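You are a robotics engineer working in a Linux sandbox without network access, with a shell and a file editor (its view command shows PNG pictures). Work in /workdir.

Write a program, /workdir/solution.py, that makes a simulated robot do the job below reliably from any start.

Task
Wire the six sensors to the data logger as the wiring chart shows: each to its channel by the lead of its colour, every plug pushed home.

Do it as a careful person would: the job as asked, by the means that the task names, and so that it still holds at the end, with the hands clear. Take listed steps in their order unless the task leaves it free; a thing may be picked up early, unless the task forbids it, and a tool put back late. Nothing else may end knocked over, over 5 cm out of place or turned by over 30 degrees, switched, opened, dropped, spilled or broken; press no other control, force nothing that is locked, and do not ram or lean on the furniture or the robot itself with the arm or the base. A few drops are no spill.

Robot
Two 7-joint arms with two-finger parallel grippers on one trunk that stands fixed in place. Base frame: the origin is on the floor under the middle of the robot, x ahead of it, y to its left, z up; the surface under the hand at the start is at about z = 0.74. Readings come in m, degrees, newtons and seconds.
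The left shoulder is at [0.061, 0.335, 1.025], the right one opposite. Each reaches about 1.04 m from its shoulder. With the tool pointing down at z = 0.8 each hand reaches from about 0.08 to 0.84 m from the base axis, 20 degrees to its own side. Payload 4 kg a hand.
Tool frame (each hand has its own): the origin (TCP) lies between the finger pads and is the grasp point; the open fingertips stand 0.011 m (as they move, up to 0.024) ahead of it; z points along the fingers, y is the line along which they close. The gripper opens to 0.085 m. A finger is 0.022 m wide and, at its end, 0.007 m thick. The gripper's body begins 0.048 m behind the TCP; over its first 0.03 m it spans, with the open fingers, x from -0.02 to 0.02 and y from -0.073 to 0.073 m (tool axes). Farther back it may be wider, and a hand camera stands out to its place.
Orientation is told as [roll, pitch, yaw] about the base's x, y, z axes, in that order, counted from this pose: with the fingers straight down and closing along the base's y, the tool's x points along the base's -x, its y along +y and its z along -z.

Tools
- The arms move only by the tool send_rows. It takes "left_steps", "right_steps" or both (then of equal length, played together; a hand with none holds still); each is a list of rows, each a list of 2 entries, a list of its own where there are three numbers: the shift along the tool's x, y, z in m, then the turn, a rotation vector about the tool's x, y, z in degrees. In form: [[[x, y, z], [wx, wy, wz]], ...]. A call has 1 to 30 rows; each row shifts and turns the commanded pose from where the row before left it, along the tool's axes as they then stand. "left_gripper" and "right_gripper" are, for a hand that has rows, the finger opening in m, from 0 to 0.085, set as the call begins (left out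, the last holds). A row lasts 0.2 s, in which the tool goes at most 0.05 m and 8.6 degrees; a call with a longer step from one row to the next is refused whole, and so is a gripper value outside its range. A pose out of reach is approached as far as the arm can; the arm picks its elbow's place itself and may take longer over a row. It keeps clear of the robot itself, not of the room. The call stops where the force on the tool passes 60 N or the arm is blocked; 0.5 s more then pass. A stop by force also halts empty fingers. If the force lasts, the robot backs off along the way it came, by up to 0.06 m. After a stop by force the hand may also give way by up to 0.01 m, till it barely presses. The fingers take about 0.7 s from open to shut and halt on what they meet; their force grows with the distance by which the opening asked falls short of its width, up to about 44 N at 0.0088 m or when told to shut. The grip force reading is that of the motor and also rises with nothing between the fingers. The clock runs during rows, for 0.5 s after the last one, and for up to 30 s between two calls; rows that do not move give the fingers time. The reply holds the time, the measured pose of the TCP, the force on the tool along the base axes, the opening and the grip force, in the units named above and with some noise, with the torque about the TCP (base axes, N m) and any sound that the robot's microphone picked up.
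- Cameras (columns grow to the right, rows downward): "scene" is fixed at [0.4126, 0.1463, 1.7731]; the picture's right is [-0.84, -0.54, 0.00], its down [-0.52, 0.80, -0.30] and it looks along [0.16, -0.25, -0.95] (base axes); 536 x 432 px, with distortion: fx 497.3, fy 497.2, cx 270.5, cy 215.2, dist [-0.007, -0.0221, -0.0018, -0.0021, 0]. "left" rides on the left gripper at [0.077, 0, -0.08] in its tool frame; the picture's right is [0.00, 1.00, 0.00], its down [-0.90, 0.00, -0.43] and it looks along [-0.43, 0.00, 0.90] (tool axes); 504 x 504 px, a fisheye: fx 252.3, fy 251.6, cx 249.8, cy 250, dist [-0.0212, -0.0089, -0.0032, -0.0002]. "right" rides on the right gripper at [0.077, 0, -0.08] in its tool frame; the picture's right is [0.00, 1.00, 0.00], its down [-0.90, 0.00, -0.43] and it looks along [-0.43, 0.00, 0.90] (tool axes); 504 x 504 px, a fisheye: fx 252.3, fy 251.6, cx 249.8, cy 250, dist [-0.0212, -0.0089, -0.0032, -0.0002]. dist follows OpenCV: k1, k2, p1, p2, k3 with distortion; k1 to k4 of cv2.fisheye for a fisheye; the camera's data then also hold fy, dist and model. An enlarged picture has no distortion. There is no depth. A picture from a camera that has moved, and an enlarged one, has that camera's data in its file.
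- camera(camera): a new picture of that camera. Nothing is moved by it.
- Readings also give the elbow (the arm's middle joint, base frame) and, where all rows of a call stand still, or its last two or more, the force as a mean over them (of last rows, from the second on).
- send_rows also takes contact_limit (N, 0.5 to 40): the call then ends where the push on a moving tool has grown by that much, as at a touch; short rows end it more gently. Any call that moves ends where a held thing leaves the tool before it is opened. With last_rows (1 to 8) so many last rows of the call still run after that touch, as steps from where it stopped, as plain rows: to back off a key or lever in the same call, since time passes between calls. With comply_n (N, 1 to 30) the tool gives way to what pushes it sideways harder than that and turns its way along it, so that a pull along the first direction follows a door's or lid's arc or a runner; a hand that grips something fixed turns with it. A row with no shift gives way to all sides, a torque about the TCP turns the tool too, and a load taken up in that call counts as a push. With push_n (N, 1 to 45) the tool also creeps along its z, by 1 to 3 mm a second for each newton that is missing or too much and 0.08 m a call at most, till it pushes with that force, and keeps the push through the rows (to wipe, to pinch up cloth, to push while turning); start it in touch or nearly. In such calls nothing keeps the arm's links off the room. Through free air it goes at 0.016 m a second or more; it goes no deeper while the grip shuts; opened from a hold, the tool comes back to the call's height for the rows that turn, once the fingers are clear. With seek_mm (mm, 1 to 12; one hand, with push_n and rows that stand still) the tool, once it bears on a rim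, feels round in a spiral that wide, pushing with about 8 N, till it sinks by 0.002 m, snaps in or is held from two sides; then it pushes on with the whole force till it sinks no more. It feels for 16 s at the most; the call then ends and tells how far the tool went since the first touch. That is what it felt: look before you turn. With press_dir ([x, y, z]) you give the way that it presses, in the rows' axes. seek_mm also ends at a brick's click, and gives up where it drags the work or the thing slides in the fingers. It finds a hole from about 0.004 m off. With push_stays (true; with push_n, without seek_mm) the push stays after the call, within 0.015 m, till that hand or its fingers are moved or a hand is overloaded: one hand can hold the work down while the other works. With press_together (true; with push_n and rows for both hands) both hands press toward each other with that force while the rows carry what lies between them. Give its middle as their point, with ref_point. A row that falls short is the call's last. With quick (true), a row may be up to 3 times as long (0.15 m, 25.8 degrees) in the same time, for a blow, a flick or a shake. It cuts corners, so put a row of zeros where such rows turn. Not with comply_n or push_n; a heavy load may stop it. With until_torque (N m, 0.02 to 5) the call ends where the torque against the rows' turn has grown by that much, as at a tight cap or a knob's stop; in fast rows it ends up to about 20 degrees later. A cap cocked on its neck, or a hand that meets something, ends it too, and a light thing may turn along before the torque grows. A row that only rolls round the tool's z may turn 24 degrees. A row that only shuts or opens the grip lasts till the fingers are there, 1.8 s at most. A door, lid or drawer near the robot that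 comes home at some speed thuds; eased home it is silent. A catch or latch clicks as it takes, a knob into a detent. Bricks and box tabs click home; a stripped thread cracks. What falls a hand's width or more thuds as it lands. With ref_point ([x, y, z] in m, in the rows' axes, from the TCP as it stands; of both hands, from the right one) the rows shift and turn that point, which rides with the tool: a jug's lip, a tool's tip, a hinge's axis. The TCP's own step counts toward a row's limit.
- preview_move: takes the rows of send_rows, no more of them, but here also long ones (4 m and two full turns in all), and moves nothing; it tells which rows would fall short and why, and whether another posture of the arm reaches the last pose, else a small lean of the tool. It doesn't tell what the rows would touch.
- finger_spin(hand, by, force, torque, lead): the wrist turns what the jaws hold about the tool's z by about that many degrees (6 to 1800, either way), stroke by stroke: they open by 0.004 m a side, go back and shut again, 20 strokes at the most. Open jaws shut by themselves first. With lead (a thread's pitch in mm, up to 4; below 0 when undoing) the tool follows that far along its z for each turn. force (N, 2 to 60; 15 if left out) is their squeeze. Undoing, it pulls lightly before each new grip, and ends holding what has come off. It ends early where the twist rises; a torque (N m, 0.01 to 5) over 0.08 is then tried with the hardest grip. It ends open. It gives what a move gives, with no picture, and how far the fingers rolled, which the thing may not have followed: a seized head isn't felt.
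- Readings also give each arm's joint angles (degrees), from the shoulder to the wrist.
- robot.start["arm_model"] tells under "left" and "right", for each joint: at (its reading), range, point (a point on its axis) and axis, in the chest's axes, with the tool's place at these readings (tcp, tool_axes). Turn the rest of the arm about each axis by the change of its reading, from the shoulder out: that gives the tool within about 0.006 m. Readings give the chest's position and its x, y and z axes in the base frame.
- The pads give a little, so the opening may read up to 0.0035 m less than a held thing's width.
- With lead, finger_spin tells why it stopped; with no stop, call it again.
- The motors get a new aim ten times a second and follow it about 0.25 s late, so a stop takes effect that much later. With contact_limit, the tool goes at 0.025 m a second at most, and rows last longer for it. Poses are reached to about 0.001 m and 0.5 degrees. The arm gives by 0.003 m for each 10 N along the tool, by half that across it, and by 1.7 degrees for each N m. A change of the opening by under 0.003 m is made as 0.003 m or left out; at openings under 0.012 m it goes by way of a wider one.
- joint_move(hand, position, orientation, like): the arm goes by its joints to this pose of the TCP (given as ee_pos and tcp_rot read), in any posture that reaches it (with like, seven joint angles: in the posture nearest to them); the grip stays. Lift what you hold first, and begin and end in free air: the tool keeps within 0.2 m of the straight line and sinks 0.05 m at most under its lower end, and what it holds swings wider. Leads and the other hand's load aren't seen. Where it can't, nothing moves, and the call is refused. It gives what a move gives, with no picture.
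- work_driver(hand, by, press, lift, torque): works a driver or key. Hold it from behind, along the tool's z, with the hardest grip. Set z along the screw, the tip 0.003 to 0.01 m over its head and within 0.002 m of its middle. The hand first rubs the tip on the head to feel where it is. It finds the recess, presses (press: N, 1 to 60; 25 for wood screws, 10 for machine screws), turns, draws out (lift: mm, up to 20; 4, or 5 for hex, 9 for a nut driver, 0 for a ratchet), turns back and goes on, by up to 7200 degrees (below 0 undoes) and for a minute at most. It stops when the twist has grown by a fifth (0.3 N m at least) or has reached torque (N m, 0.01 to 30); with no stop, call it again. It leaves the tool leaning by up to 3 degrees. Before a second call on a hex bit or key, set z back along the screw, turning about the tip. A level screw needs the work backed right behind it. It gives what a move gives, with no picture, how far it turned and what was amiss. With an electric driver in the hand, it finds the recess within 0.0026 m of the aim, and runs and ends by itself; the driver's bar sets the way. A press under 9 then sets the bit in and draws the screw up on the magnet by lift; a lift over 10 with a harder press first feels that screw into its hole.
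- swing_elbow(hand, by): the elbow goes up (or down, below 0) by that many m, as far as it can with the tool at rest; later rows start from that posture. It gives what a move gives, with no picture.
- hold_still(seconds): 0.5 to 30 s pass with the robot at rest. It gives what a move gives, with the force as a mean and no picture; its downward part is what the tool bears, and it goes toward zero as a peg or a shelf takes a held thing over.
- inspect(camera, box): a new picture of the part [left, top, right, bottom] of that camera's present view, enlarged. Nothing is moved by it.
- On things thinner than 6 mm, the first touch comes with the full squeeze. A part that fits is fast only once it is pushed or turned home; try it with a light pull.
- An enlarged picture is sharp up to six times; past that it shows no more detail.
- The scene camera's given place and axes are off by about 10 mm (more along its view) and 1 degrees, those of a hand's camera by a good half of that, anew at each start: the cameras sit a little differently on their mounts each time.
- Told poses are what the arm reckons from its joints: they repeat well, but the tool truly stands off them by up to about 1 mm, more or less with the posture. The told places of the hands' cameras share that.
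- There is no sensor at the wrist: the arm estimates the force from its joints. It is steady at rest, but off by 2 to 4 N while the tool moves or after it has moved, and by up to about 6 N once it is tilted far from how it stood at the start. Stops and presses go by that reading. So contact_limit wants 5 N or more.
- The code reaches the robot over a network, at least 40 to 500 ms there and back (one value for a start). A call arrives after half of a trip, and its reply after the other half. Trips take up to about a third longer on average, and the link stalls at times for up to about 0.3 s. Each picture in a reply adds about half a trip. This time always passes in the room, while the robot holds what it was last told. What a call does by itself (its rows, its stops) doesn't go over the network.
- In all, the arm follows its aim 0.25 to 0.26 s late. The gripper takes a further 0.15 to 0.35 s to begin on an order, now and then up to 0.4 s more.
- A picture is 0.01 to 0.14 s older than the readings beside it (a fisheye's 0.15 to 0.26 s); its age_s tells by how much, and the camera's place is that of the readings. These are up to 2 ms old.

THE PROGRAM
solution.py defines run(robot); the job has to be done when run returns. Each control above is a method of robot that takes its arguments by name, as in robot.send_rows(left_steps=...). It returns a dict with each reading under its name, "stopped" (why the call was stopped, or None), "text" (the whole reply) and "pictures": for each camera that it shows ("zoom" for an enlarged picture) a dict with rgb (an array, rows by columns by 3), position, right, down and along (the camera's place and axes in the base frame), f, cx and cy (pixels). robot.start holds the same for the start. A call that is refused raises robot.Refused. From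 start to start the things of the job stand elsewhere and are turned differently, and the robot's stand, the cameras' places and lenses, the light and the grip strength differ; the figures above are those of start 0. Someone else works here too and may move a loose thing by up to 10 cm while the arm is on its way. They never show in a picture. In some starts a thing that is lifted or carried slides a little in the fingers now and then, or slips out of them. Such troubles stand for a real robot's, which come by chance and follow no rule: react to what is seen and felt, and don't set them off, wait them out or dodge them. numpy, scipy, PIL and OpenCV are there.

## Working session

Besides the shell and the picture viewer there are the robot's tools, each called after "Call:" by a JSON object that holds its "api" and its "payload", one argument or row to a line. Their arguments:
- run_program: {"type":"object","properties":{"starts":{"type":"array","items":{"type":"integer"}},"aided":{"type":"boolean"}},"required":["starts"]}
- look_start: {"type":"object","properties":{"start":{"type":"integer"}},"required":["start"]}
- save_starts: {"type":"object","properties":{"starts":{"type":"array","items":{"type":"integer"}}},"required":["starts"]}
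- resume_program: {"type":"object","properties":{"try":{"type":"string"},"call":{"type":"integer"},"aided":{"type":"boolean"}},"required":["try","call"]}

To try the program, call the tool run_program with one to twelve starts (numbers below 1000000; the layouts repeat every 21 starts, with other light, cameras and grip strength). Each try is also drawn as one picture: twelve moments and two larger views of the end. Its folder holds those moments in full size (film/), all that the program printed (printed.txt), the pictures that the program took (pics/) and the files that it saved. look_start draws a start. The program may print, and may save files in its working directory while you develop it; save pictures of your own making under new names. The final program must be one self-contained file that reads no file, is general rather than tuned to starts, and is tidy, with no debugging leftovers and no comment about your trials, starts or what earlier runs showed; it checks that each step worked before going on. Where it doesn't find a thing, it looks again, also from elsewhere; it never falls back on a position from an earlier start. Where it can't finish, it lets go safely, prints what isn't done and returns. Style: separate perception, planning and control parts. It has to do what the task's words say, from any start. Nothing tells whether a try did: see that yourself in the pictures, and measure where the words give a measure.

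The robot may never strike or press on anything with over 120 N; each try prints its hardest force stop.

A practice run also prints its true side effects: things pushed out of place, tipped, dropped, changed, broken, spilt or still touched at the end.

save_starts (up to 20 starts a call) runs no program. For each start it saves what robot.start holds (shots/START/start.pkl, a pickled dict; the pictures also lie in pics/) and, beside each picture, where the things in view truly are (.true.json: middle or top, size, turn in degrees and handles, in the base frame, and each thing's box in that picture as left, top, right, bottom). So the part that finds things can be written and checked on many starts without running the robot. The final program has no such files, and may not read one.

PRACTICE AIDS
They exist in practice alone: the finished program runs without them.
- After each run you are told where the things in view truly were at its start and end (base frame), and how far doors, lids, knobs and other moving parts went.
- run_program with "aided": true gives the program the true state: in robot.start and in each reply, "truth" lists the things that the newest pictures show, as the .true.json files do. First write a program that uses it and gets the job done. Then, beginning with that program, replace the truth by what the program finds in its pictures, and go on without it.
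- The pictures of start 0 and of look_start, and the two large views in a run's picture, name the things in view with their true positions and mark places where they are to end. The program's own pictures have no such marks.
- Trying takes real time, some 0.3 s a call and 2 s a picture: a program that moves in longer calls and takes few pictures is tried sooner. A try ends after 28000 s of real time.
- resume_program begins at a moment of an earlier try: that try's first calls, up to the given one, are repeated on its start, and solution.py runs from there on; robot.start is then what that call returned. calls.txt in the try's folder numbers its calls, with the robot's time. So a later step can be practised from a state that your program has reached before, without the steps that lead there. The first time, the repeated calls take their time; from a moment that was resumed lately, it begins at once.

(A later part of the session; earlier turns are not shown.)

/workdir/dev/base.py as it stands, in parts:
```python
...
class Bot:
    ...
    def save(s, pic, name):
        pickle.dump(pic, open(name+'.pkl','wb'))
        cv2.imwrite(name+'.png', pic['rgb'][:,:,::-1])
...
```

Call:
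{"api": "run_program", "payload": {
  "starts": [20,64,66,67,68,71,72,73,74,76,79,82]
}}

```text
start 20: the program ran to its end; ended at 1406 s after 570 calls; force stops 0; side effects: none; picture: runs/029_start20/film.png
truly, at the start (base frame, m): red lead middle [0.372, 0.109, 0.743]; red plug middle [0.499, 0.077, 0.747], turned -118.0 degrees; red plug middle [0.471, 0.024, 0.747], turned -118.0 degrees; green lead middle [0.38, 0.292, 0.744]; green plug middle [0.512, 0.327, 0.747], turned -86.0 degrees; green plug middle [0.501, 0.27, 0.747], turned -85.0 degrees; yellow lead middle [0.36, -0.228, 0.743]; yellow plug middle [0.485, -0.191, 0.747], turned -85.0 degrees; yellow plug middle [0.487, -0.249, 0.747], turned -92.0 degrees; blue lead middle [0.378, -0.332, 0.757]; blue plug middle [0.504, -0.316, 0.747], turned 97.0 degrees; blue plug middle [0.494, -0.375, 0.747], turned 73.0 degrees; white lead middle [0.394, 0.224, 0.744]; white plug middle [0.523, 0.22, 0.747], turned -101.0 degrees; white plug middle [0.51, 0.162, 0.747], turned -106.0 degrees; orange lead middle [0.375, -0.126, 0.743]
truly, at the end (base frame, m): red lead middle [0.506, 0.188, 0.777]; red plug middle [0.588, 0.03, 0.785], turned -90.0 degrees; red plug middle [0.588, 0.35, 0.785], turned 86.0 degrees; green lead middle [0.494, 0.106, 0.769]; green plug middle [0.588, -0.05, 0.785], turned 89.0 degrees; green plug middle [0.588, 0.26, 0.785], turned 90.0 degrees; yellow lead middle [0.469, 0.125, 0.76]; yellow plug middle [0.588, 0.07, 0.785], turned -90.0 degrees; yellow plug middle [0.588, 0.17, 0.785], turned 90.0 degrees; blue lead middle [0.499, -0.134, 0.762]; blue plug middle [0.588, -0.01, 0.785], turned 90.0 degrees; blue plug middle [0.588, -0.23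, 0.785], turned 91.0 degrees; white lead middle [0.472, -0.23, 0.763]; white plug middle [0.588, -0.32, 0.785], turned 91.0 degrees; white plug middle [0.588, -0.13, 0.785], turned -89.0 degrees; orange lead middle [0.499, -0.25, 0.762]
All six sensors are wired, with every plug home.

start 64: the program ran to its end; ended at 1314 s after 495 calls; force stops 0; side effects: none; picture: runs/029_start64/film.png
truly, at the start (base frame, m): red lead middle [0.371, -0.01, 0.743]; red plug middle [0.49, 0.041, 0.747], turned -80.0 degrees; red plug middle [0.5, -0.018, 0.747], turned -80.0 degrees; green lead middle [0.295, 0.124, 0.742]; green plug middle [0.418, 0.166, 0.747], turned -79.0 degrees; green plug middle [0.423, 0.108, 0.747], turned -87.0 degrees; yellow lead middle [0.339, -0.24, 0.743]; yellow plug middle [0.466, -0.212, 0.747], turned -91.0 degrees; yellow plug middle [0.465, -0.272, 0.747], turned -91.0 degrees; blue lead middle [0.318, -0.437, 0.743]; blue plug middle [0.429, -0.368, 0.747], turned -71.0 degrees; blue plug middle [0.448, -0.425, 0.747], turned -71.0 degrees; white lead middle [0.399, 0.146, 0.743]; white plug middle [0.522, 0.177, 0.747], turned -91.0 degrees; white plug middle [0.53, 0.115, 0.747], turned -91.0 degrees; orange lead middle [0.428, -0.098, 0.743]
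truly, at the end (base frame, m): red lead middle [0.5, 0.141, 0.762]; red plug middle [0.587, 0.3, 0.786], turned -91.0 degrees; red plug middle [0.588, -0.019, 0.785], turned -91.0 degrees; green lead middle [0.495, 0.055, 0.763]; green plug middle [0.587, 0.211, 0.786], turned -91.0 degrees; green plug middle [0.588, -0.099, 0.785], turned -91.0 degrees; yellow lead middle [0.465, 0.075, 0.766]; yellow plug middle [0.587, 0.02, 0.785], turned -90.0 degrees; yellow plug middle [0.588, 0.12, 0.785], turned 86.0 degrees; blue lead middle [0.499, -0.185, 0.759]; blue plug middle [0.588, -0.28, 0.785], turned -90.0 degrees; blue plug middle [0.588, -0.06, 0.785], turned -90.0 degrees; white lead middle [0.471, -0.273, 0.761]; white plug middle [0.588, -0.18, 0.785], turned -90.0 degrees; white plug middle [0.588, -0.37, 0.785], turned -90.0 degrees; orange lead middle [0.499, -0.299, 0.762]
All six sensors are wired, with every plug home.

start 66: the program ran to its end; ended at 1443 s after 552 calls; force stops 0; side effects: none; picture: runs/029_start66/film.png
truly, at the start (base frame, m): red lead middle [0.512, 0.101, 0.743]; red plug middle [0.639, 0.077, 0.747], turned -113.0 degrees; red plug middle [0.615, 0.022, 0.747], turned -114.0 degrees; green lead middle [0.51, 0.266, 0.743]; green plug middle [0.62, 0.337, 0.747], turned -70.0 degrees; green plug middle [0.64, 0.28, 0.747], turned -70.0 degrees; yellow lead middle [0.378, -0.135, 0.739]; yellow plug middle [0.504, -0.101, 0.747], turned -90.0 degrees; yellow plug middle [0.504, -0.162, 0.747], turned -89.0 degrees; blue lead middle [0.484, -0.352, 0.743]; blue plug middle [0.593, -0.281, 0.747], turned -70.0 degrees; blue plug middle [0.614, -0.337, 0.747], turned -70.0 degrees; white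 lead middle [0.496, 0.16, 0.744]; white plug middle [0.622, 0.19, 0.747], turned -89.0 degrees; white plug middle [0.625, 0.13, 0.747], turned -91.0 degrees; orange lead middle [0.488, -0.115, 0.743]
truly, at the end (base frame, m): red lead middle [0.605, 0.188, 0.762]; red plug middle [0.688, 0.031, 0.785], turned 89.0 degrees; red plug middle [0.687, 0.35, 0.785], turned -88.0 degrees; green lead middle [0.599, 0.113, 0.774]; green plug middle [0.688, -0.049, 0.785], turned -90.0 degrees; green plug middle [0.687, 0.26, 0.785], turned -90.0 degrees; yellow lead middle [0.565, 0.123, 0.764]; yellow plug middle [0.688, 0.07, 0.785], turned -90.0 degrees; yellow plug middle [0.688, 0.17, 0.785], turned 89.0 degrees; blue lead middle [0.59, -0.13, 0.766]; blue plug middle [0.688, -0.23, 0.786], turned -90.0 degrees; blue plug middle [0.688, -0.01, 0.785], turned -90.0 degrees; white lead middle [0.573, -0.231, 0.762]; white plug middle [0.688, -0.32, 0.785], turned 89.0 degrees; white plug middle [0.688, -0.13, 0.785], turned -90.0 degrees; orange lead middle [0.6, -0.249, 0.762]
All six sensors are wired, with every plug home.

start 67: the program ran to its end; ended at 1500 s after 534 calls; force stops 0; side effects: none; picture: runs/029_start67/film.png
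truly, at the start (base frame, m): red lead middle [0.399, -0.11, 0.743]; red plug middle [0.509, -0.04, 0.747], turned -71.0 degrees; red plug middle [0.528, -0.097, 0.747], turned -71.0 degrees; green lead middle [0.348, 0.168, 0.743]; green plug middle [0.469, 0.215, 0.747], turned -82.0 degrees; green plug middle [0.478, 0.156, 0.747], turned -82.0 degrees; yellow lead middle [0.411, -0.33, 0.743]; yellow plug middle [0.529, -0.276, 0.747], turned -79.0 degrees; yellow plug middle [0.541, -0.335, 0.747], turned -79.0 degrees; blue lead middle [0.417, -0.464, 0.743]; blue plug middle [0.536, -0.411, 0.747], turned -80.0 degrees; blue plug middle [0.547, -0.47, 0.747], turned -79.0 degrees; white lead middle [0.403, 0.064, 0.743]; white plug middle [0.533, 0.063, 0.747], turned -104.0 degrees; white plug middle [0.519, 0.005, 0.747], turned -104.0 degrees; orange lead middle [0.401, -0.225, 0.743]
truly, at the end (base frame, m): red lead middle [0.499, 0.091, 0.761]; red plug middle [0.587, 0.25, 0.785], turned -88.0 degrees; red plug middle [0.588, -0.069, 0.785], turned -91.0 degrees; green lead middle [0.495, 0.005, 0.762]; green plug middle [0.587, 0.16, 0.785], turned -90.0 degrees; green plug middle [0.588, -0.149, 0.785], turned -91.0 degrees; yellow lead middle [0.52, 0.056, 0.764]; yellow plug middle [0.587, -0.029, 0.785], turned -91.0 degrees; yellow plug middle [0.588, 0.07, 0.785], turned -90.0 degrees; blue lead middle [0.476, -0.224, 0.766]; blue plug middle [0.588, -0.33, 0.785], turned 91.0 degrees; blue plug middle [0.588, -0.11, 0.785], turned -90.0 degrees; white lead middle [0.472, -0.323, 0.76]; white plug middle [0.586, -0.42, 0.785], turned -90.0 degrees; white plug middle [0.588, -0.23, 0.785], turned 88.0 degrees; orange lead middle [0.5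, -0.35, 0.762]
All six sensors are wired, with every plug home.

start 68: the program ran to its end; ended at 1458 s after 539 calls; force stops 0; side effects: none; picture: runs/029_start68/film.png
truly, at the start (base frame, m): red lead middle [0.417, -0.042, 0.743]; red plug middle [0.524, 0.001, 0.747], turned -62.0 degrees; red plug middle [0.552, -0.052, 0.747], turned -62.0 degrees; green lead middle [0.348, 0.176, 0.743]; green plug middle [0.452, 0.255, 0.747], turned -66.0 degrees; green plug middle [0.476, 0.2, 0.747], turned -66.0 degrees; yellow lead middle [0.357, -0.31, 0.743]; yellow plug middle [0.473, -0.253, 0.747], turned -77.0 degrees; yellow plug middle [0.487, -0.312, 0.747], turned -77.0 degrees; blue lead middle [0.366, -0.396, 0.743]; blue plug middle [0.494, -0.373, 0.747], turned -93.0 degrees; blue plug middle [0.491, -0.433, 0.747], turned -93.0 degrees; white lead middle [0.403, 0.078, 0.743]; white plug middle [0.521, 0.134, 0.747], turned -78.0 degrees; white plug middle [0.533, 0.075, 0.747], turned -78.0 degrees; orange lead middle [0.355, -0.104, 0.743]
truly, at the end (base frame, m): red lead middle [0.52, 0.144, 0.764]; red plug middle [0.588, -0.02, 0.785], turned -90.0 degrees; red plug middle [0.587, 0.3, 0.785], turned -91.0 degrees; green lead middle [0.5, 0.059, 0.762]; green plug middle [0.588, -0.1, 0.785], turned 89.0 degrees; green plug middle [0.588, 0.21, 0.785], turned -89.0 degrees; yellow lead middle [0.501, 0.1, 0.777]; yellow plug middle [0.588, 0.02, 0.785], turned -90.0 degrees; yellow plug middle [0.588, 0.12, 0.785], turned -90.0 degrees; blue lead middle [0.475, -0.168, 0.761]; blue plug middle [0.588, -0.06, 0.785], turned -90.0 degrees; blue plug middle [0.588, -0.28, 0.785], turned -91.0 degrees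; white lead middle [0.471, -0.277, 0.764]; white plug middle [0.587, -0.18, 0.784], turned -90.0 degrees; white plug middle [0.587, -0.37, 0.786], turned -91.0 degrees; orange lead middle [0.5, -0.3, 0.77]
All six sensors are wired, with every plug home.

start 71: the program ran to its end; ended at 1387 s after 559 calls; force stops 0; side effects: none; picture: runs/029_start71/film.png
truly, at the start (base frame, m): red lead middle [0.441, 0.054, 0.743]; red plug middle [0.561, 0.105, 0.747], turned -80.0 degrees; red plug middle [0.571, 0.045, 0.747], turned -80.0 degrees; green lead middle [0.432, 0.348, 0.743]; green plug middle [0.553, 0.394, 0.747], turned -82.0 degrees; green plug middle [0.561, 0.335, 0.747], turned -82.0 degrees; yellow lead middle [0.406, -0.204, 0.743]; yellow plug middle [0.526, -0.154, 0.747], turned -80.0 degrees; yellow plug middle [0.536, -0.213, 0.747], turned -80.0 degrees; blue lead middle [0.379, -0.288, 0.743]; blue plug middle [0.508, -0.27, 0.747], turned -95.0 degrees; blue plug middle [0.503, -0.329, 0.747], turned -95.0 degrees; white lead middle [0.402, 0.209, 0.743]; white plug middle [0.532, 0.212, 0.747], turned -102.0 degrees; white plug middle [0.52, 0.153, 0.747], turned -102.0 degrees; orange lead middle [0.457, -0.057, 0.743]
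truly, at the end (base frame, m): red lead middle [0.549, 0.241, 0.761]; red plug middle [0.637, 0.399, 0.785], turned -89.0 degrees; red plug middle [0.638, 0.08, 0.785], turned -91.0 degrees; green lead middle [0.546, 0.156, 0.761]; green plug middle [0.638, 0.31, 0.785], turned -90.0 degrees; green plug middle [0.637, 0.0, 0.786], turned -91.0 degrees; yellow lead middle [0.515, 0.175, 0.768]; yellow plug middle [0.636, 0.12, 0.785], turned -90.0 degrees; yellow plug middle [0.638, 0.22, 0.786], turned 88.0 degrees; blue lead middle [0.548, -0.083, 0.762]; blue plug middle [0.638, -0.18, 0.786], turned -91.0 degrees; blue plug middle [0.638, 0.04, 0.785], turned -90.0 degrees; white lead middle [0.541, -0.195, 0.766]; white plug middle [0.638, -0.27, 0.785], turned -90.0 degrees; white plug middle [0.638, -0.08, 0.785], turned -90.0 degrees; orange lead middle [0.552, -0.198, 0.766]
All six sensors are wired, with every plug home.

start 72: the program ran to its end; ended at 1469 s after 568 calls; force stops 0; side effects: none; picture: runs/029_start72/film.png
truly, at the start (base frame, m): red lead middle [0.458, -0.076, 0.743]; red plug middle [0.588, -0.073, 0.747], turned -102.0 degrees; red plug middle [0.575, -0.132, 0.747], turned -102.0 degrees; green lead middle [0.475, 0.154, 0.743]; green plug middle [0.6, 0.192, 0.747], turned -87.0 degrees; green plug middle [0.603, 0.132, 0.747], turned -87.0 degrees; yellow lead middle [0.51, -0.315, 0.743]; yellow plug middle [0.64, -0.313, 0.747], turned -103.0 degrees; yellow plug middle [0.627, -0.372, 0.747], turned -103.0 degrees; blue lead middle [0.48, -0.488, 0.743]; blue plug middle [0.601, -0.441, 0.747], turned -82.0 degrees; blue plug middle [0.609, -0.5, 0.747], turned -82.0 degrees; white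 lead middle [0.484, 0.015, 0.743]; white plug middle [0.6, 0.075, 0.747], turned -76.0 degrees; white plug middle [0.614, 0.017, 0.747], turned -76.0 degrees; orange lead middle [0.466, -0.166, 0.743]
truly, at the end (base frame, m): red lead middle [0.607, 0.034, 0.77]; red plug middle [0.688, -0.119, 0.785], turned 89.0 degrees; red plug middle [0.688, 0.2, 0.785], turned -89.0 degrees; green lead middle [0.594, -0.041, 0.766]; green plug middle [0.688, 0.11, 0.785], turned -89.0 degrees; green plug middle [0.688, -0.2, 0.786], turned -91.0 degrees; yellow lead middle [0.566, -0.028, 0.757]; yellow plug middle [0.688, 0.02, 0.785], turned -90.0 degrees; yellow plug middle [0.687, -0.08, 0.785], turned -90.0 degrees; blue lead middle [0.574, -0.273, 0.767]; blue plug middle [0.687, -0.38, 0.786], turned 94.0 degrees; blue plug middle [0.687, -0.16, 0.785], turned -90.0 degrees; white lead middle [0.572, -0.372, 0.759]; white plug middle [0.688, -0.28, 0.785], turned -90.0 degrees; white plug middle [0.688, -0.47, 0.785], turned -90.0 degrees; orange lead middle [0.597, -0.401, 0.768]
All six sensors are wired, with every plug home.

start 73: the program ran to its end; ended at 1432 s after 550 calls; force stops 0; side effects: none; picture: runs/029_start73/film.png
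truly, at the start (base frame, m): red lead middle [0.449, -0.013, 0.745]; red plug middle [0.561, 0.02, 0.747], turned 114.0 degrees; red plug middle [0.578, -0.033, 0.747], turned 79.0 degrees; green lead middle [0.464, 0.226, 0.743]; green plug middle [0.579, 0.286, 0.747], turned -76.0 degrees; green plug middle [0.594, 0.228, 0.747], turned -76.0 degrees; yellow lead middle [0.457, -0.285, 0.743]; yellow plug middle [0.568, -0.218, 0.747], turned -72.0 degrees; yellow plug middle [0.587, -0.275, 0.747], turned -72.0 degrees; blue lead middle [0.434, -0.437, 0.743]; blue plug middle [0.533, -0.353, 0.747], turned -63.0 degrees; blue plug middle [0.561, -0.406, 0.747], turned -63.0 degrees; white lead middle [0.484, 0.073, 0.743]; white plug middle [0.604, 0.125, 0.747], turned -80.0 degrees; white plug middle [0.614, 0.065, 0.747], turned -80.0 degrees; orange lead middle [0.457, -0.121, 0.743]
truly, at the end (base frame, m): red lead middle [0.61, 0.14, 0.767]; red plug middle [0.687, 0.3, 0.785], turned 91.0 degrees; red plug middle [0.687, -0.02, 0.785], turned 90.0 degrees; green lead middle [0.594, 0.062, 0.766]; green plug middle [0.687, 0.21, 0.785], turned -89.0 degrees; green plug middle [0.688, -0.1, 0.784], turned -90.0 degrees; yellow lead middle [0.603, 0.096, 0.775]; yellow plug middle [0.688, 0.02, 0.785], turned -90.0 degrees; yellow plug middle [0.688, 0.12, 0.786], turned -90.0 degrees; blue lead middle [0.594, -0.178, 0.763]; blue plug middle [0.688, -0.28, 0.785], turned -90.0 degrees; blue plug middle [0.688, -0.06, 0.785], turned -90.0 degrees; white lead middle [0.591, -0.291, 0.763]; white plug middle [0.688, -0.37, 0.785], turned -90.0 degrees; white plug middle [0.688, -0.18, 0.785], turned -90.0 degrees; orange lead middle [0.6, -0.3,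 0.76]
All six sensors are wired, with every plug home.

start 74: the program ran to its end; ended at 1468 s after 577 calls; force stops 0; side effects: none; picture: runs/029_start74/film.png
truly, at the start (base frame, m): red lead middle [0.387, 0.109, 0.743]; red plug middle [0.513, 0.141, 0.747], turned -89.0 degrees; red plug middle [0.514, 0.08, 0.747], turned -89.0 degrees; green lead middle [0.377, 0.372, 0.743]; green plug middle [0.506, 0.39, 0.747], turned -95.0 degrees; green plug middle [0.5, 0.33, 0.747], turned -95.0 degrees; yellow lead middle [0.386, -0.175, 0.743]; yellow plug middle [0.515, -0.157, 0.747], turned -95.0 degrees; yellow plug middle [0.509, -0.217, 0.747], turned -95.0 degrees; blue lead middle [0.391, -0.331, 0.743]; blue plug middle [0.503, -0.265, 0.747], turned -73.0 degrees; blue plug middle [0.521, -0.322, 0.747], turned -73.0 degrees; white lead middle [0.392, 0.244, 0.743]; white plug middle [0.52, 0.272, 0.747], turned -91.0 degrees; white plug middle [0.518, 0.212, 0.747], turned -91.0 degrees; orange lead middle [0.388, -0.026, 0.743]
truly, at the end (base frame, m): red lead middle [0.497, 0.238, 0.766]; red plug middle [0.588, 0.4, 0.785], turned -90.0 degrees; red plug middle [0.588, 0.08, 0.785], turned -91.0 degrees; green lead middle [0.505, 0.16, 0.774]; green plug middle [0.588, 0.0, 0.785], turned -91.0 degrees; green plug middle [0.588, 0.31, 0.785], turned 92.0 degrees; yellow lead middle [0.484, 0.193, 0.772]; yellow plug middle [0.588, 0.12, 0.785], turned 89.0 degrees; yellow plug middle [0.587, 0.22, 0.785], turned -89.0 degrees; blue lead middle [0.498, -0.081, 0.76]; blue plug middle [0.587, -0.18, 0.785], turned -90.0 degrees; blue plug middle [0.588, 0.04, 0.785], turned -90.0 degrees; white lead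 middle [0.475, -0.183, 0.761]; white plug middle [0.588, -0.27, 0.785], turned 90.0 degrees; white plug middle [0.588, -0.08, 0.785], turned -89.0 degrees; orange lead middle [0.503, -0.2, 0.763]
All six sensors are wired, with every plug home.

start 76: the program ran to its end; ended at 1318 s after 529 calls; force stops 0; side effects: none; picture: runs/029_start76/film.png
truly, at the start (base frame, m): red lead middle [0.472, 0.043, 0.743]; red plug middle [0.584, 0.109, 0.747], turned -73.0 degrees; red plug middle [0.602, 0.052, 0.747], turned -73.0 degrees; green lead middle [0.44, 0.44, 0.743]; green plug middle [0.563, 0.398, 0.747], turned -122.0 degrees; green plug middle [0.531, 0.347, 0.747], turned -122.0 degrees; yellow lead middle [0.417, -0.205, 0.743]; yellow plug middle [0.525, -0.133, 0.747], turned -69.0 degrees; yellow plug middle [0.546, -0.189, 0.747], turned -69.0 degrees; blue lead middle [0.407, -0.3, 0.743]; blue plug middle [0.537, -0.285, 0.747], turned -98.0 degrees; blue plug middle [0.529, -0.345, 0.747], turned -98.0 degrees; white lead middle [0.398, 0.212, 0.743]; white plug middle [0.528, 0.212, 0.747], turned -104.0 degrees; white plug middle [0.514, 0.153, 0.747], turned -104.0 degrees; orange lead middle [0.432, -0.045, 0.743]
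truly, at the end (base frame, m): red lead middle [0.549, 0.241, 0.761]; red plug middle [0.637, 0.4, 0.785], turned -89.0 degrees; red plug middle [0.637, 0.08, 0.785], turned -90.0 degrees; green lead middle [0.545, 0.155, 0.762]; green plug middle [0.638, 0.31, 0.785], turned -90.0 degrees; green plug middle [0.637, 0.001, 0.785], turned -91.0 degrees; yellow lead middle [0.515, 0.167, 0.762]; yellow plug middle [0.637, 0.22, 0.785], turned -90.0 degrees; yellow plug middle [0.637, 0.12, 0.785], turned -90.0 degrees; blue lead middle [0.548, -0.084, 0.764]; blue plug middle [0.638, -0.18, 0.786], turned -90.0 degrees; blue plug middle [0.637, 0.04, 0.785], turned -90.0 degrees; white lead middle [0.54, -0.197, 0.769]; white plug middle [0.638, -0.27, 0.785], turned -90.0 degrees; white plug middle [0.638, -0.08, 0.785], turned -90.0 degrees; orange lead middle [0.553, -0.2, 0.768]
All six sensors are wired, with every plug home.

start 79: the program ran to its end; ended at 1433 s after 535 calls; force stops 0; side effects: none; picture: runs/029_start79/film.png
truly, at the start (base frame, m): red lead middle [0.523, 0.179, 0.743]; red plug middle [0.64, 0.122, 0.747], turned -130.0 degrees; red plug middle [0.602, 0.076, 0.747], turned -130.0 degrees; green lead middle [0.397, 0.243, 0.742]; green plug middle [0.526, 0.261, 0.747], turned -95.0 degrees; green plug middle [0.521, 0.201, 0.747], turned -95.0 degrees; yellow lead middle [0.53, -0.103, 0.743]; yellow plug middle [0.653, -0.14, 0.747], turned -127.0 degrees; yellow plug middle [0.625, -0.194, 0.747], turned -119.0 degrees; blue lead middle [0.497, -0.266, 0.743]; blue plug middle [0.627, -0.27, 0.747], turned -105.0 degrees; blue plug middle [0.612, -0.328, 0.747], turned -105.0 degrees; white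 lead middle [0.498, 0.225, 0.745]; white plug middle [0.631, 0.237, 0.747], turned -103.0 degrees; white plug middle [0.617, 0.178, 0.747], turned -103.0 degrees; orange lead middle [0.484, -0.024, 0.744]
truly, at the end (base frame, m): red lead middle [0.599, 0.24, 0.762]; red plug middle [0.688, 0.4, 0.785], turned -90.0 degrees; red plug middle [0.688, 0.08, 0.785], turned -91.0 degrees; green lead middle [0.595, 0.155, 0.765]; green plug middle [0.687, 0.0, 0.785], turned -91.0 degrees; green plug middle [0.687, 0.31, 0.785], turned 91.0 degrees; yellow lead middle [0.569, 0.178, 0.77]; yellow plug middle [0.688, 0.22, 0.786], turned -98.0 degrees; yellow plug middle [0.687, 0.12, 0.785], turned 91.0 degrees; blue lead middle [0.594, -0.08, 0.759]; blue plug middle [0.688, -0.18, 0.785], turned -90.0 degrees; blue plug middle [0.687, 0.04, 0.785], turned -90.0 degrees; white lead middle [0.572, -0.178, 0.765]; white plug middle [0.687, -0.27, 0.785], turned 90.0 degrees; white plug middle [0.688, -0.08, 0.785], turned -90.0 degrees; orange lead middle [0.6, -0.2, 0.763]
All six sensors are wired, with every plug home.

start 82: the program ran to its end; ended at 1361 s after 495 calls; force stops 0; side effects: none; picture: runs/029_start82/film.png
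truly, at the start (base frame, m): red lead middle [0.423, 0.135, 0.743]; red plug middle [0.548, 0.1, 0.747], turned -116.0 degrees; red plug middle [0.519, 0.048, 0.747], turned -118.0 degrees; green lead middle [0.401, 0.401, 0.743]; green plug middle [0.529, 0.377, 0.747], turned -114.0 degrees; green plug middle [0.505, 0.322, 0.747], turned -114.0 degrees; yellow lead middle [0.432, -0.147, 0.744]; yellow plug middle [0.557, -0.157, 0.747], turned -110.0 degrees; yellow plug middle [0.548, -0.214, 0.747], turned -105.0 degrees; blue lead middle [0.378, -0.288, 0.743]; blue plug middle [0.504, -0.255, 0.747], turned -89.0 degrees; blue plug middle [0.505, -0.315, 0.747], turned -89.0 degrees; white lead middle [0.386, 0.201, 0.744]; white plug middle [0.516, 0.23, 0.747], turned -89.0 degrees; white plug middle [0.509, 0.167, 0.747], turned -92.0 degrees; orange lead middle [0.452, -0.066, 0.744]
truly, at the end (base frame, m): red lead middle [0.559, 0.235, 0.767]; red plug middle [0.638, 0.08, 0.785], turned 89.0 degrees; red plug middle [0.638, 0.4, 0.785], turned -89.0 degrees; green lead middle [0.544, 0.155, 0.761]; green plug middle [0.637, 0.309, 0.784], turned -88.0 degrees; green plug middle [0.638, 0.0, 0.785], turned -91.0 degrees; yellow lead middle [0.529, 0.161, 0.773]; yellow plug middle [0.638, 0.12, 0.785], turned -91.0 degrees; yellow plug middle [0.638, 0.22, 0.785], turned 90.0 degrees; blue lead middle [0.543, -0.087, 0.763]; blue plug middle [0.638, -0.18, 0.785], turned -90.0 degrees; blue plug middle [0.638, 0.04, 0.785], turned -90.0 degrees; white lead middle [0.547, -0.196, 0.766]; white plug middle [0.638, -0.27, 0.785], turned -89.0 degrees; white plug middle [0.638, -0.08, 0.785], turned -90.0 degrees; orange lead middle [0.549, -0.198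, 0.763]
All six sensors are wired, with every plug home.
```

View /workdir/runs/029_start79/film.png

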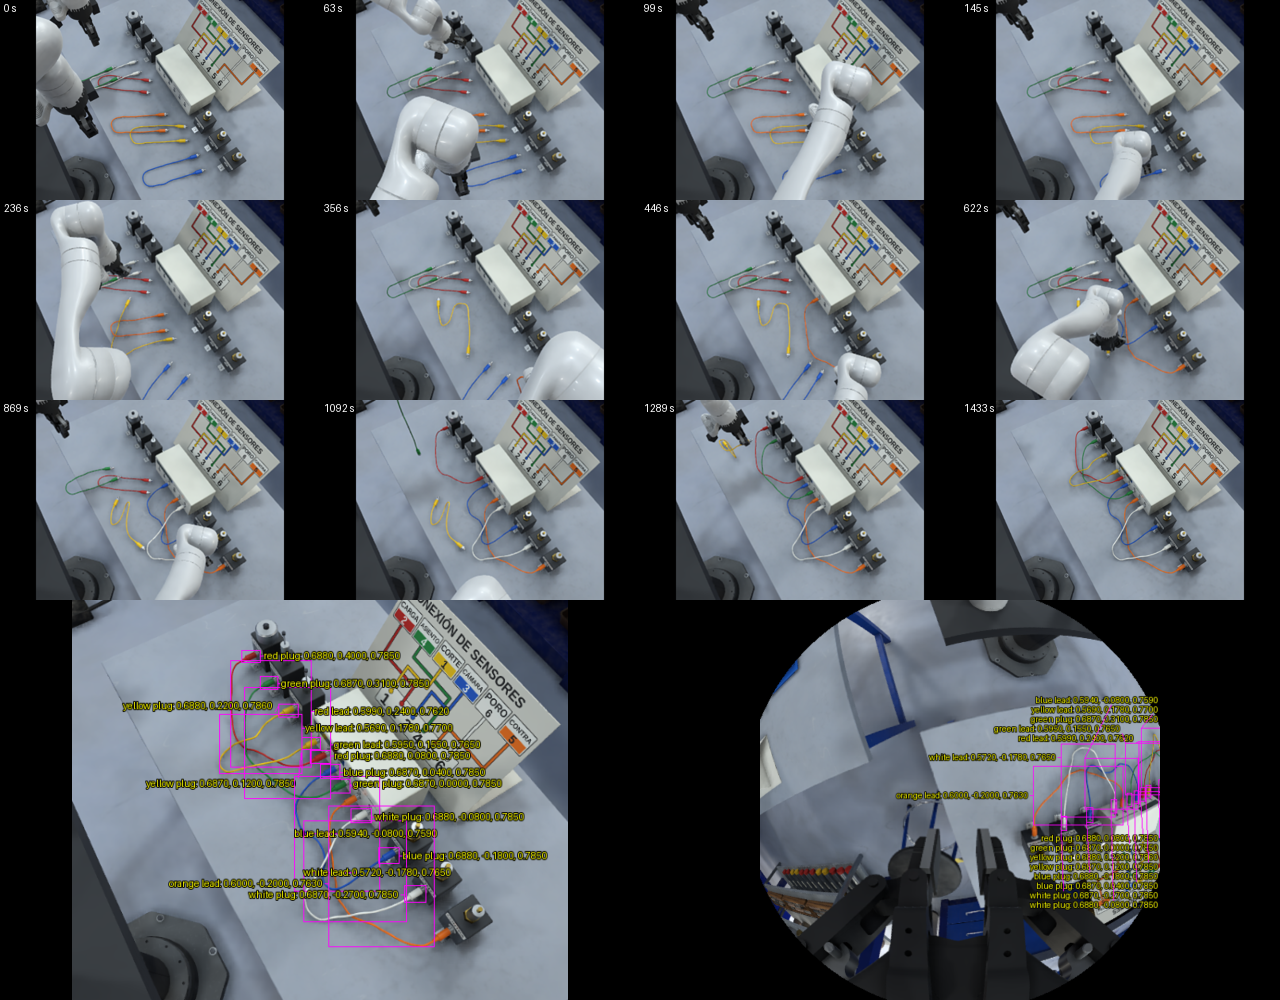

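```bash
cd /workdir && for s in 20 64 66 67 68 71 72 73 74 76 79 82; do echo "== $s"; cat runs/029_start$s/printed.txt; done; ls runs/029_start79 runs/029_start79/film; ls runs/029_start79/pics | tail -20; head -c 1500 runs/029_start79/calls.txt
```

```text
== 20
All six sensors are wired, with every plug home.
== 64
All six sensors are wired, with every plug home.
== 66
All six sensors are wired, with every plug home.
== 67
All six sensors are wired, with every plug home.
== 68
All six sensors are wired, with every plug home.
== 71
All six sensors are wired, with every plug home.
== 72
All six sensors are wired, with every plug home.
== 73
All six sensors are wired, with every plug home.
== 74
All six sensors are wired, with every plug home.
== 76
All six sensors are wired, with every plug home.
== 79
All six sensors are wired, with every plug home.
== 82
All six sensors are wired, with every plug home.
runs/029_start79:
calls.txt
film
film.png
pics
printed.txt
solution.py

runs/029_start79/film:
00_0s.png
01_63s.png
02_99s.png
03_145s.png
04_236s.png
05_356s.png
06_446s.png
07_622s.png
08_869s.png
09_1092s.png
10_1289s.png
11_1433s.png
552_zoom.json
552_zoom.png
556_zoom.json
556_zoom.png
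560_zoom.json
560_zoom.png
564_zoom.json
564_zoom.png
568_zoom.json
568_zoom.png
572_zoom.json
572_zoom.png
576_zoom.json
576_zoom.png
580_zoom.json
580_zoom.png
584_zoom.json
584_zoom.png
589_zoom.json
589_zoom.png
1 4.5 s send_rows
2 22.1 s joint_move
3 39.8 s joint_move
4 42.9 s send_rows
5 43.2 s inspect
6 44.9 s inspect
7 46.4 s preview_move
8 48.7 s send_rows
9 51.0 s send_rows
10 51.3 s inspect
11 51.8 s preview_move
12 53.2 s send_rows
13 55.5 s send_rows
14 55.8 s inspect
15 56.3 s preview_move
16 57.7 s send_rows
17 60.3 s send_rows
18 60.5 s inspect
19 61.1 s preview_move
20 62.5 s send_rows
21 64.9 s send_rows
22 65.1 s inspect
23 65.8 s preview_move
24 67.1 s send_rows
25 69.5 s send_rows
26 69.8 s inspect
27 70.4 s preview_move
28 72.0 s send_rows
29 74.3 s send_rows
30 74.6 s inspect
31 78.2 s send_rows
32 78.5 s preview_move
33 80.5 s send_rows
34 83.5 s send_rows
35 83.7 s inspect
36 84.4 s preview_move
37 85.8 s send_rows
38 88.2 s send_rows
39 88.4 s inspect
40 89.0 s preview_move
41 90.4 s send_rows
42 92.9 s send_rows
43 93.2 s inspect
44 93.8 s preview_move
45 95.2 s send_rows
46 97.5 s send_rows
47 97.8 s inspect
48 98.6 s preview_move
49 100.1 s send_rows
50 102.5 s send_rows
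51 102.8 s inspect
52 103.4 s preview_move
53 105.0 s send_rows
54 107.4 s send_rows
55 107.7 s inspect
56 111.4 s send_rows
57 112.2 s preview_move
58 113.6 s send_rows
59 116.9 s send_rows
60 117.2 s inspect
61 121.8 s send_rows
62 122.0 s inspect
63 122.3 s inspect
64 122.7 s inspect
65 123.2 s inspect
66 127.9 s preview_move
67 129.8 s send_rows
68 132.6 s send_rows
69 132.8 s inspect
70 133.4 s preview_move
71 134.8 s send_rows
72 137.8 s send_rows
73 138.0 s inspect
74 140.7 s send_rows
```

```bash
cd /workdir && sed -n 1493,1828p solution.py
```

```text
# The job
# =============================================================================

# Looks at the row, for the left hand: (metres left of the logger's middle, distance, yaw, pitch).
CLOSE_LOOKS = [(0.29, 0.25, 0, -35), (0.26, 0.23, -15, -20), (0.27, 0.22, 40, -25),
               (0.22, 0.28, 0, -3), (0.06, 0.23, -25, -35), (0.04, 0.22, 15, -20)]
MORE_LOOKS = [(0.36, 0.28, 15, -30), (0.18, 0.26, -10, -42), (0.0, 0.28, -10, -28)]
# Looks at the table, for the left hand: (out, left, height).
OVERVIEWS = [(0.15, 0.24, 0.34), (0.10, 0.30, 0.36), (0.13, 0.19, 0.33)]
REST_POSES = {hand: Pose([0.42, SIDE[hand] * 0.5, 1.12], SIDE[hand] * 15.0) for hand in HANDS}
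MOST_STEPS = 70
MOST_BLIND_LOOKS = 6
DOUBTFUL_GAP = 0.0028
HOME_GAP = 0.004
SEEN_IN_HAND = 0.4
SEEN_IN_SOCKET = 0.48


class Job:
    def __init__(self, robot):
        self.arms = Arms(robot)
        self.reach = Reach(robot.start)
        self.row = None
        self.row_views = []
        self.steps = 0
        self.blind_looks = 0
        self.tried = []
        self.failed_grasps = []

    # ---- Getting about ----

    def can_visit(self, hand, waypoints):
        idle = aside_pose(OTHER[hand], waypoints + [self.arms.aim[hand]])
        return self.arms.can_follow({hand: waypoints, OTHER[hand]: [idle]})

    def make_room(self, hand, waypoints):
        """Move the other hand away from where this one is going."""
        idle = OTHER[hand]
        aside = aside_pose(idle, waypoints + [self.arms.aim[hand]])
        return self.arms.go({idle: self.path_to(idle, aside)})

    def path_to(self, hand, pose):
        return [pose] if self.row is None else route(self.row, self.arms.aim[hand], pose)

    def look_from(self, hand, pose, points):
        """An enlarged picture from a pose, with the other hand out of the way. None if the pose is out of reach."""
        path = self.path_to(hand, pose)
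        if self.can_visit(hand, path) and self.make_room(hand, path) and self.arms.go({hand: path}):
            return self.arms.look(hand, points)
        return None

    def stand_clear(self):
        """Let go of anything that is held and take both hands up and away."""
        for hand in HANDS:
            if self.arms.grip[hand] == 0.0:
                self.put_down(hand, None)
        self.arms.go({hand: self.path_to(hand, REST_POSES[hand]) for hand in HANDS})

    def limber_up(self):
        """Give both arms the posture in which they can take plugs that lie any way, if they have lost it."""
        stiff = [hand for hand in HANDS if not self.arms.is_limber(hand)]
        if stiff:
            self.stand_clear()
        for hand in stiff:
            self.arms.limber_up(hand, REST_POSES[hand])

    # ---- Learning the bench ----

    def locate_row(self):
        """The rough place of the logger's middle, from high above the bench."""
        rings = []
        for x, y in ((0.47, -0.05), (0.42, 0.05), (0.52, -0.12)):
            poses = {hand: Pose([x, y + SIDE[hand] * 0.21, 1.0], pitch=-30) for hand in HANDS}
            self.arms.go({hand: [pose] for hand, pose in poses.items()}, grip=WIDE_OPEN)
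            for hand, pose in poses.items():
                xs, ys = (x + 0.05, x + 0.35), (pose.position[1] - 0.32, pose.position[1] + 0.32)
                view = self.arms.look(hand, [[a, b, TABLE_Z + SOCKET_HEIGHT] for a in xs for b in ys])
                rings += find_rings(view, xs, ys)
            middle = middle_of_sensors(rings)
            if middle is not None:
                return middle
        return None

    def survey(self):
        """Find every socket and calibrate both hand cameras."""
        middle = self.locate_row()
        if middle is None:
            return False
        sightings, pictures = [], []
        for looks in (CLOSE_LOOKS, MORE_LOOKS):
            for hand in HANDS:
                for left, distance, yaw, pitch in looks:
                    target = middle + [0.0, SIDE[hand] * left, 0.0]
                    frame = [target + [0.0, y * distance, z] for y in (-0.6, 0.6) for z in (-0.04, 0.05)]
                    view = self.look_from(hand, viewing_pose(target, distance, SIDE[hand] * yaw, pitch), frame)
                    if view is not None:
                        pictures.append((hand, view.picture))
                        sightings += sight_rings(hand, view, target[0] + np.array([-0.03, 0.03]),
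                                                 target[1] + np.array([-0.25, 0.25]))
                self.arms.go({hand: [aside_pose(hand, [Pose(middle)])]})
            solved = solve_row(sightings)
            if solved:
                self.row, self.arms.mount_error = solved
                self.row_views = [View(picture, self.arms.mount_error[hand]) for hand, picture in pictures]
                return True
        return False

    def learn_wiring(self):
        """Read the chart and give every socket its colour."""
        hands = sorted(HANDS, key=lambda hand: -SIDE[hand] * self.row.centre[1])
        for out, left, height in ((0.04, 0.0, 0.37), (0.0, 0.04, 0.41), (0.08, -0.04, 0.42)):
            for hand in hands:
                pose = Pose(self.row.point(out, left, height), self.row.heading, -35)
                view = self.look_from(hand, pose, chart_points(self.row, step=0.01))
                chart = view and read_chart(view, self.row)
                if chart and assign_colours(self.row, chart, self.row_views):
                    return True
        return False

    # ---- Looking at the leads ----

    def map_table(self):
        """Map the whole table, each time from other places."""
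        row = self.row
        out, left, height = OVERVIEWS[self.steps % len(OVERVIEWS)]
        poses = {hand: Pose(row.point(out, SIDE[hand] * left, height), row.heading) for hand in HANDS}
        self.arms.go({hand: self.path_to(hand, pose) for hand, pose in poses.items()})
        views = [self.arms.look(hand, [row.point(out, SIDE[hand] * left) for out in (0.0, 0.36) for left in lefts])
                 for hand in HANDS for lefts in ((-0.03, 0.29), (0.25, 0.58))]
        row.table_depth = row.table_depth or find_table_edge(row, views)
        return TableMap(row, views, (0.0, row.table_depth), (-0.6, 0.6), step=0.001)

    def frame_around(self, point, size):
        return [point + a * self.row.inward + b * self.row.leftward for a in (-size, size) for b in (-size, size)]

    def map_around(self, view, point, size):
        out, left = self.row.out(point), self.row.left(point)
        return TableMap(self.row, [view], (out - size, out + size), (left - size, left + size), step=0.0005)

    def look_down_on(self, errand):
        """A close map of a plug's surroundings from straight above, where hanging cables show in their true places."""
        plug = errand.plug
        pose = grasp_pose(self.row, plug.position, plug.heading, PLUG_PITCH)
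        middle, size = plug.point(-0.03), 0.085
        routes = [] if errand.socket is None else wiring_routes(self.row, self.reach, errand, pose)
        for hand in dict.fromkeys([hand for _, hand, _ in routes] + self.reach.hands_for([pose]) + list(HANDS)):
            for above in poses_to_look_down(self.row, self.reach, hand, plug.point(-0.015)):
                view = self.look_from(hand, above, self.frame_around(middle, size))
                if view is not None:
                    return self.map_around(view, middle, size)
        return None

    # ---- Handling a plug ----

    def take(self, hand, plug, grasp):
        """Close the fingers on a plug or its cable and draw it clear. Returns how the plug sits, or None."""
        arms, above = self.arms, grasp.pose.shifted(0.025 * UP)
        if not arms.go({hand: self.path_to(hand, above)}, grip=grasp.opening):
            return None
        view = arms.look(hand, self.frame_around(grasp.point, 0.04))
        offset = self.map_around(view, grasp.point, 0.04).offset_of(plug.colour, grasp.point, grasp.pose.yaw)
        if offset is None:
            return None
        if arms.lower(hand, grasp.pose.shifted(offset - 0.003 * UP)) < 0.008:
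            hold = Hold(arms.pose(hand).to_tool(plug.position) * [1.0, 0.0, 1.0], grasp.pose.pitch)
            arms.shut(hand)
            widths = PLUG_WIDTHS if grasp.on_plug else CABLE_WIDTHS
            if (arms.holds(hand, widths) and arms.carry(hand, [arms.aim[hand].shifted(0.005 * UP), grasp.drawn_back])
                    and arms.holds(hand, widths)):
                return hold
        arms.let_go(hand, self.row.table_z + ABOVE_ARCS)
        return None

    def plug_in(self, hand, waypoints, socket, hold):
        """Carry the held plug to a socket, measure how it sits and push it home. Returns whether it is in."""
        arms, row = self.arms, self.row
        path = waypoints + route(row, waypoints[-1], seat_pose(row, socket, hold, -STANDOFF))
        for _ in range(2):
            if not arms.carry(hand, path) or not arms.holds(hand, PLUG_WIDTHS):
                return False
            pose = arms.pose(hand)
            view = arms.look(hand, pose.to_base([hold.point(along) + [0.0, y, 0.0]
                                                 for along in (-0.032, 0.065) for y in (-0.02, 0.02)]))
            seen, score = fit_hold(view, pose, hold)
            hold = seen if score > SEEN_IN_HAND else hold
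            if not is_firm(hold):
                return False
            ring, _, support = fit_ring(view, socket.kind, socket.position, row.inward)
            home = seat_pose(row, socket, hold).shifted((ring - socket.position) * (support > 0.45))
            if not arms.carry(hand, [home.shifted(-0.02 * row.inward)]):
                return False
            arms.move({hand: [home.shifted(-(PIN_TIP - COLLAR_FRONT + 0.003) * row.inward)]}, step=0.005)
            if arms.push(hand, home, row.inward):
                arms.let_go(hand, row.table_z + TRAVEL_HEIGHT + 0.02)
                return True
            path = [home.shifted(-STANDOFF * row.inward)]
            arms.move({hand: path}, step=0.004)
        return False

    def put_down(self, hand, waypoints):
        """Lay the held lead down along a landing's waypoints, or else below the hand, and let go."""
        arms, row = self.arms, self.row
        if arms.opening(hand) > CABLE_WIDTHS[0]:
            if waypoints is None or not arms.carry(hand, self.path_to(hand, waypoints[0])):
                here = arms.aim[hand]
                waypoints = [grasp_pose(row, here.at_height(row.table_z + PLUG_RADIUS).position, here.yaw, here.pitch)]
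            arms.lower(hand, waypoints[-1])
        arms.let_go(hand, row.table_z + ABOVE_ARCS)

    def is_worth_trying(self, grasp):
        """A place on a plug gets two tries, and one on a cable a single try."""
        failures = sum(level_distance(grasp.point, point) < 0.004 for point in self.failed_grasps)
        return failures < (2 if grasp.on_plug else 1)

    def choose_move(self, table, close, errand):
        """The best move that an arm can make for an errand, or None. The other hand goes out of its way."""
        row, plug = self.row, errand.plug
        crowded = itertools.islice(grasps_along(row, close, plug, errand.leeway), 2)
        grasps = filter(self.is_worth_trying, itertools.chain(free_grasps(row, close, plug, errand.leeway), crowded))
        for move in itertools.islice(possible_moves(row, self.reach, table, errand, grasps), 18):
            path = self.path_to(move.hand, move.grasp.pose) + path_after_grasp(row, errand, move)
            if self.can_visit(move.hand, path) and self.make_room(move.hand, path):
                return move
        return None

    def run_errand(self, table, errand):
        """Wire the errand's plug, or else lay it where the errand needs it. Returns whether it is wired."""
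        close = self.look_down_on(errand)
        if close is None:
            return False
        errand = replace(errand, plug=close.find_again(errand.plug))
        move = self.choose_move(table, close, errand)
        if move is None:
            return False
        hand, grasp = move.hand, move.grasp
        hold = self.take(hand, errand.plug, grasp)
        if hold is None:
            self.failed_grasps.append(grasp.point)
            return False
        if move.wires:
            if self.plug_in(hand, move.waypoints, errand.socket, hold):
                return True
            move = landing(self.row, self.reach, table, errand, hand, grasp, self.arms.aim[hand].position)
        self.put_down(hand, move and move.waypoints)
        return False

    # ---- Checking ----

    def gap_at(self, socket):
        """How far a socket's plug is from home, or None if no plug is seen in it."""
        seat = self.row.seat(socket)
        for yaw, pitch in ((0.0, -5.0), (20.0, -15.0), (-20.0, -15.0)):
            pose = viewing_pose(seat, 0.24, self.row.heading + yaw, pitch)
            for hand in self.reach.hands_for([pose])[:1]:
                view = self.look_from(hand, pose, self.frame_around(seat, 0.04))
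                gap, score = (None, 0.0) if view is None else fit_seat(view, self.row, socket)
                if score > SEEN_IN_SOCKET:
                    return gap
        return None

    def press_home(self, socket, gap):
        """Take a plug that stands out of its socket by its body and push it again."""
        arms, row = self.arms, self.row
        home = seat_pose(row, socket, usual_hold(row)).shifted(-0.003 * row.inward)
        pose = home.shifted(-gap * row.inward)
        for hand in self.reach.hands_for([home.shifted(MOST_PUSH * row.inward)])[:1]:
            path = self.path_to(hand, pose.shifted(0.025 * UP))
            if self.make_room(hand, path) and arms.go({hand: path}, grip=RELEASE_OPENING):
                if arms.lower(hand, pose) < 0.003:
                    arms.shut(hand)
                    if arms.holds(hand, PLUG_WIDTHS):
                        arms.push(hand, home, row.inward)
                arms.let_go(hand, row.table_z + TRAVEL_HEIGHT + 0.02)

    def check_sockets(self):
        """Look at every plug that should be in, and push those that stand out. Returns where one still does."""
        self.arms.heard["pop"] = 0
        proud = []
        for socket in [socket for socket in self.row.sockets if socket.filled]:
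            gap = self.gap_at(socket)
            if gap is not None and gap > DOUBTFUL_GAP:
                self.press_home(socket, gap)
                gap = self.gap_at(socket)
            socket.filled = gap is not None
            if socket.filled and gap > HOME_GAP:
                proud.append(socket)
        return proud

    # ---- The whole job ----

    def open_colours(self):
        return [colour for colour in COLOURS if not all(socket.filled for socket in self.row.of_colour(colour))]

    def can_go_on(self):
        return self.open_colours() and self.steps < MOST_STEPS and self.blind_looks < MOST_BLIND_LOOKS

    def take_step(self):
        """Map the table and get on with one plug."""
        self.limber_up()
        table = self.map_table()
        self.steps += 1
        leads = [lead for lead in map(table.find_lead, self.open_colours()) if lead is not None]
        self.blind_looks = 0 if leads else self.blind_looks + 1
        if leads:
            errand = choose_errand(self.row, self.reach, table, leads, self.tried)
            if self.run_errand(table, errand):
                errand.socket.filled = True
            else:
                self.tried.append(errand)

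    def work(self):
        """Do the job. Returns what isn't done, in words."""
        self.limber_up()
        if not self.survey():
            return ["the sockets weren't found, so nothing is wired"]
        if not self.learn_wiring():
            return ["the chart couldn't be read, so nothing is wired"]
        proud = []
        for _ in range(4):
            while self.can_go_on() and not self.arms.heard["pop"]:
                self.take_step()
            proud = self.check_sockets()
            if not self.can_go_on():
                break
        return ([f"the {s.colour} lead isn't in its {s.kind} socket" for s in self.row.sockets if not s.filled]
                + [f"the {s.colour} plug isn't fully home in its {s.kind} socket" for s in proud])


def run(robot):
    job = Job(robot)
    try:
        left_to_do = job.work()
    except robot.Refused as refusal:
        left_to_do = [f"the work ended early, as the robot refused a call ({refusal})"]
    job.stand_clear()
    print("Not done: " + "; ".join(left_to_do) if left_to_do else "All six sensors are wired, with every plug home.")
```

```bash
cd /workdir && cat > dev/endviews.py <<'E'
import sys,glob
from PIL import Image, ImageDraw
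run=sys.argv[1]; n=int(sys.argv[2]); out=sys.argv[3]
fs=sorted(glob.glob(f'/workdir/runs/{run}/pics/*_zoom.png'))[-n:]
W=400; cols=4; rows=(len(fs)+cols-1)//cols
ims=[Image.open(f).convert('RGB') for f in fs]
H=max(int(i.height*W/i.width) for i in ims)
S=Image.new('RGB',(W*cols,H*rows))
for k,(f,i) in enumerate(zip(fs,ims)):
    i=i.resize((W,int(i.height*W/i.width)),Image.LANCZOS); ImageDraw.Draw(i).text((3,3),f.split('/')[-1],fill=(255,0,255))
    S.paste(i,((k%cols)*W,(k//cols)*H))
S.save(out); print(S.size, ims[-1].size)
E
python dev/endviews.py 029_start79 12 tmp/end79.png; tail -60 runs/029_start79/calls.txt | tr '\n' ';'
```

```text
(1600, 1200) (504, 504)
476 1341.5 s send_rows;477 1357.2 s send_rows;478 1357.6 s inspect;479 1360.1 s send_rows;480 1361.2 s send_rows;481 1363.8 s send_rows;482 1365.3 s send_rows;483 1366.9 s send_rows;484 1368.0 s send_rows;485 1369.8 s send_rows;486 1373.1 s send_rows;487 1373.4 s preview_move;488 1374.8 s send_rows;489 1377.7 s send_rows;490 1378.0 s inspect;491 1378.4 s preview_move;492 1379.8 s send_rows;493 1382.4 s send_rows;494 1382.6 s inspect;495 1383.0 s preview_move;496 1384.3 s send_rows;497 1386.7 s send_rows;498 1386.9 s inspect;499 1387.3 s preview_move;500 1388.7 s send_rows;501 1391.2 s send_rows;502 1391.5 s inspect;503 1391.9 s preview_move;504 1393.2 s send_rows;505 1395.4 s send_rows;506 1395.6 s inspect;507 1396.0 s preview_move;508 1397.4 s send_rows;509 1399.5 s send_rows;510 1399.8 s inspect;511 1400.2 s preview_move;512 1403.8 s send_rows;513 1407.4 s send_rows;514 1407.7 s inspect;515 1408.0 s preview_move;516 1409.5 s send_rows;517 1411.6 s send_rows;518 1411.9 s inspect;519 1412.3 s preview_move;520 1413.6 s send_rows;521 1415.7 s send_rows;522 1416.0 s inspect;523 1416.4 s preview_move;524 1417.7 s send_rows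;525 1420.3 s send_rows;526 1420.6 s inspect;527 1421.0 s preview_move;528 1422.6 s send_rows;529 1425.0 s send_rows;530 1425.2 s inspect;531 1425.7 s preview_move;532 1427.0 s send_rows;533 1429.6 s send_rows;534 1429.8 s inspect;535 1433.0 s send_rows;
```

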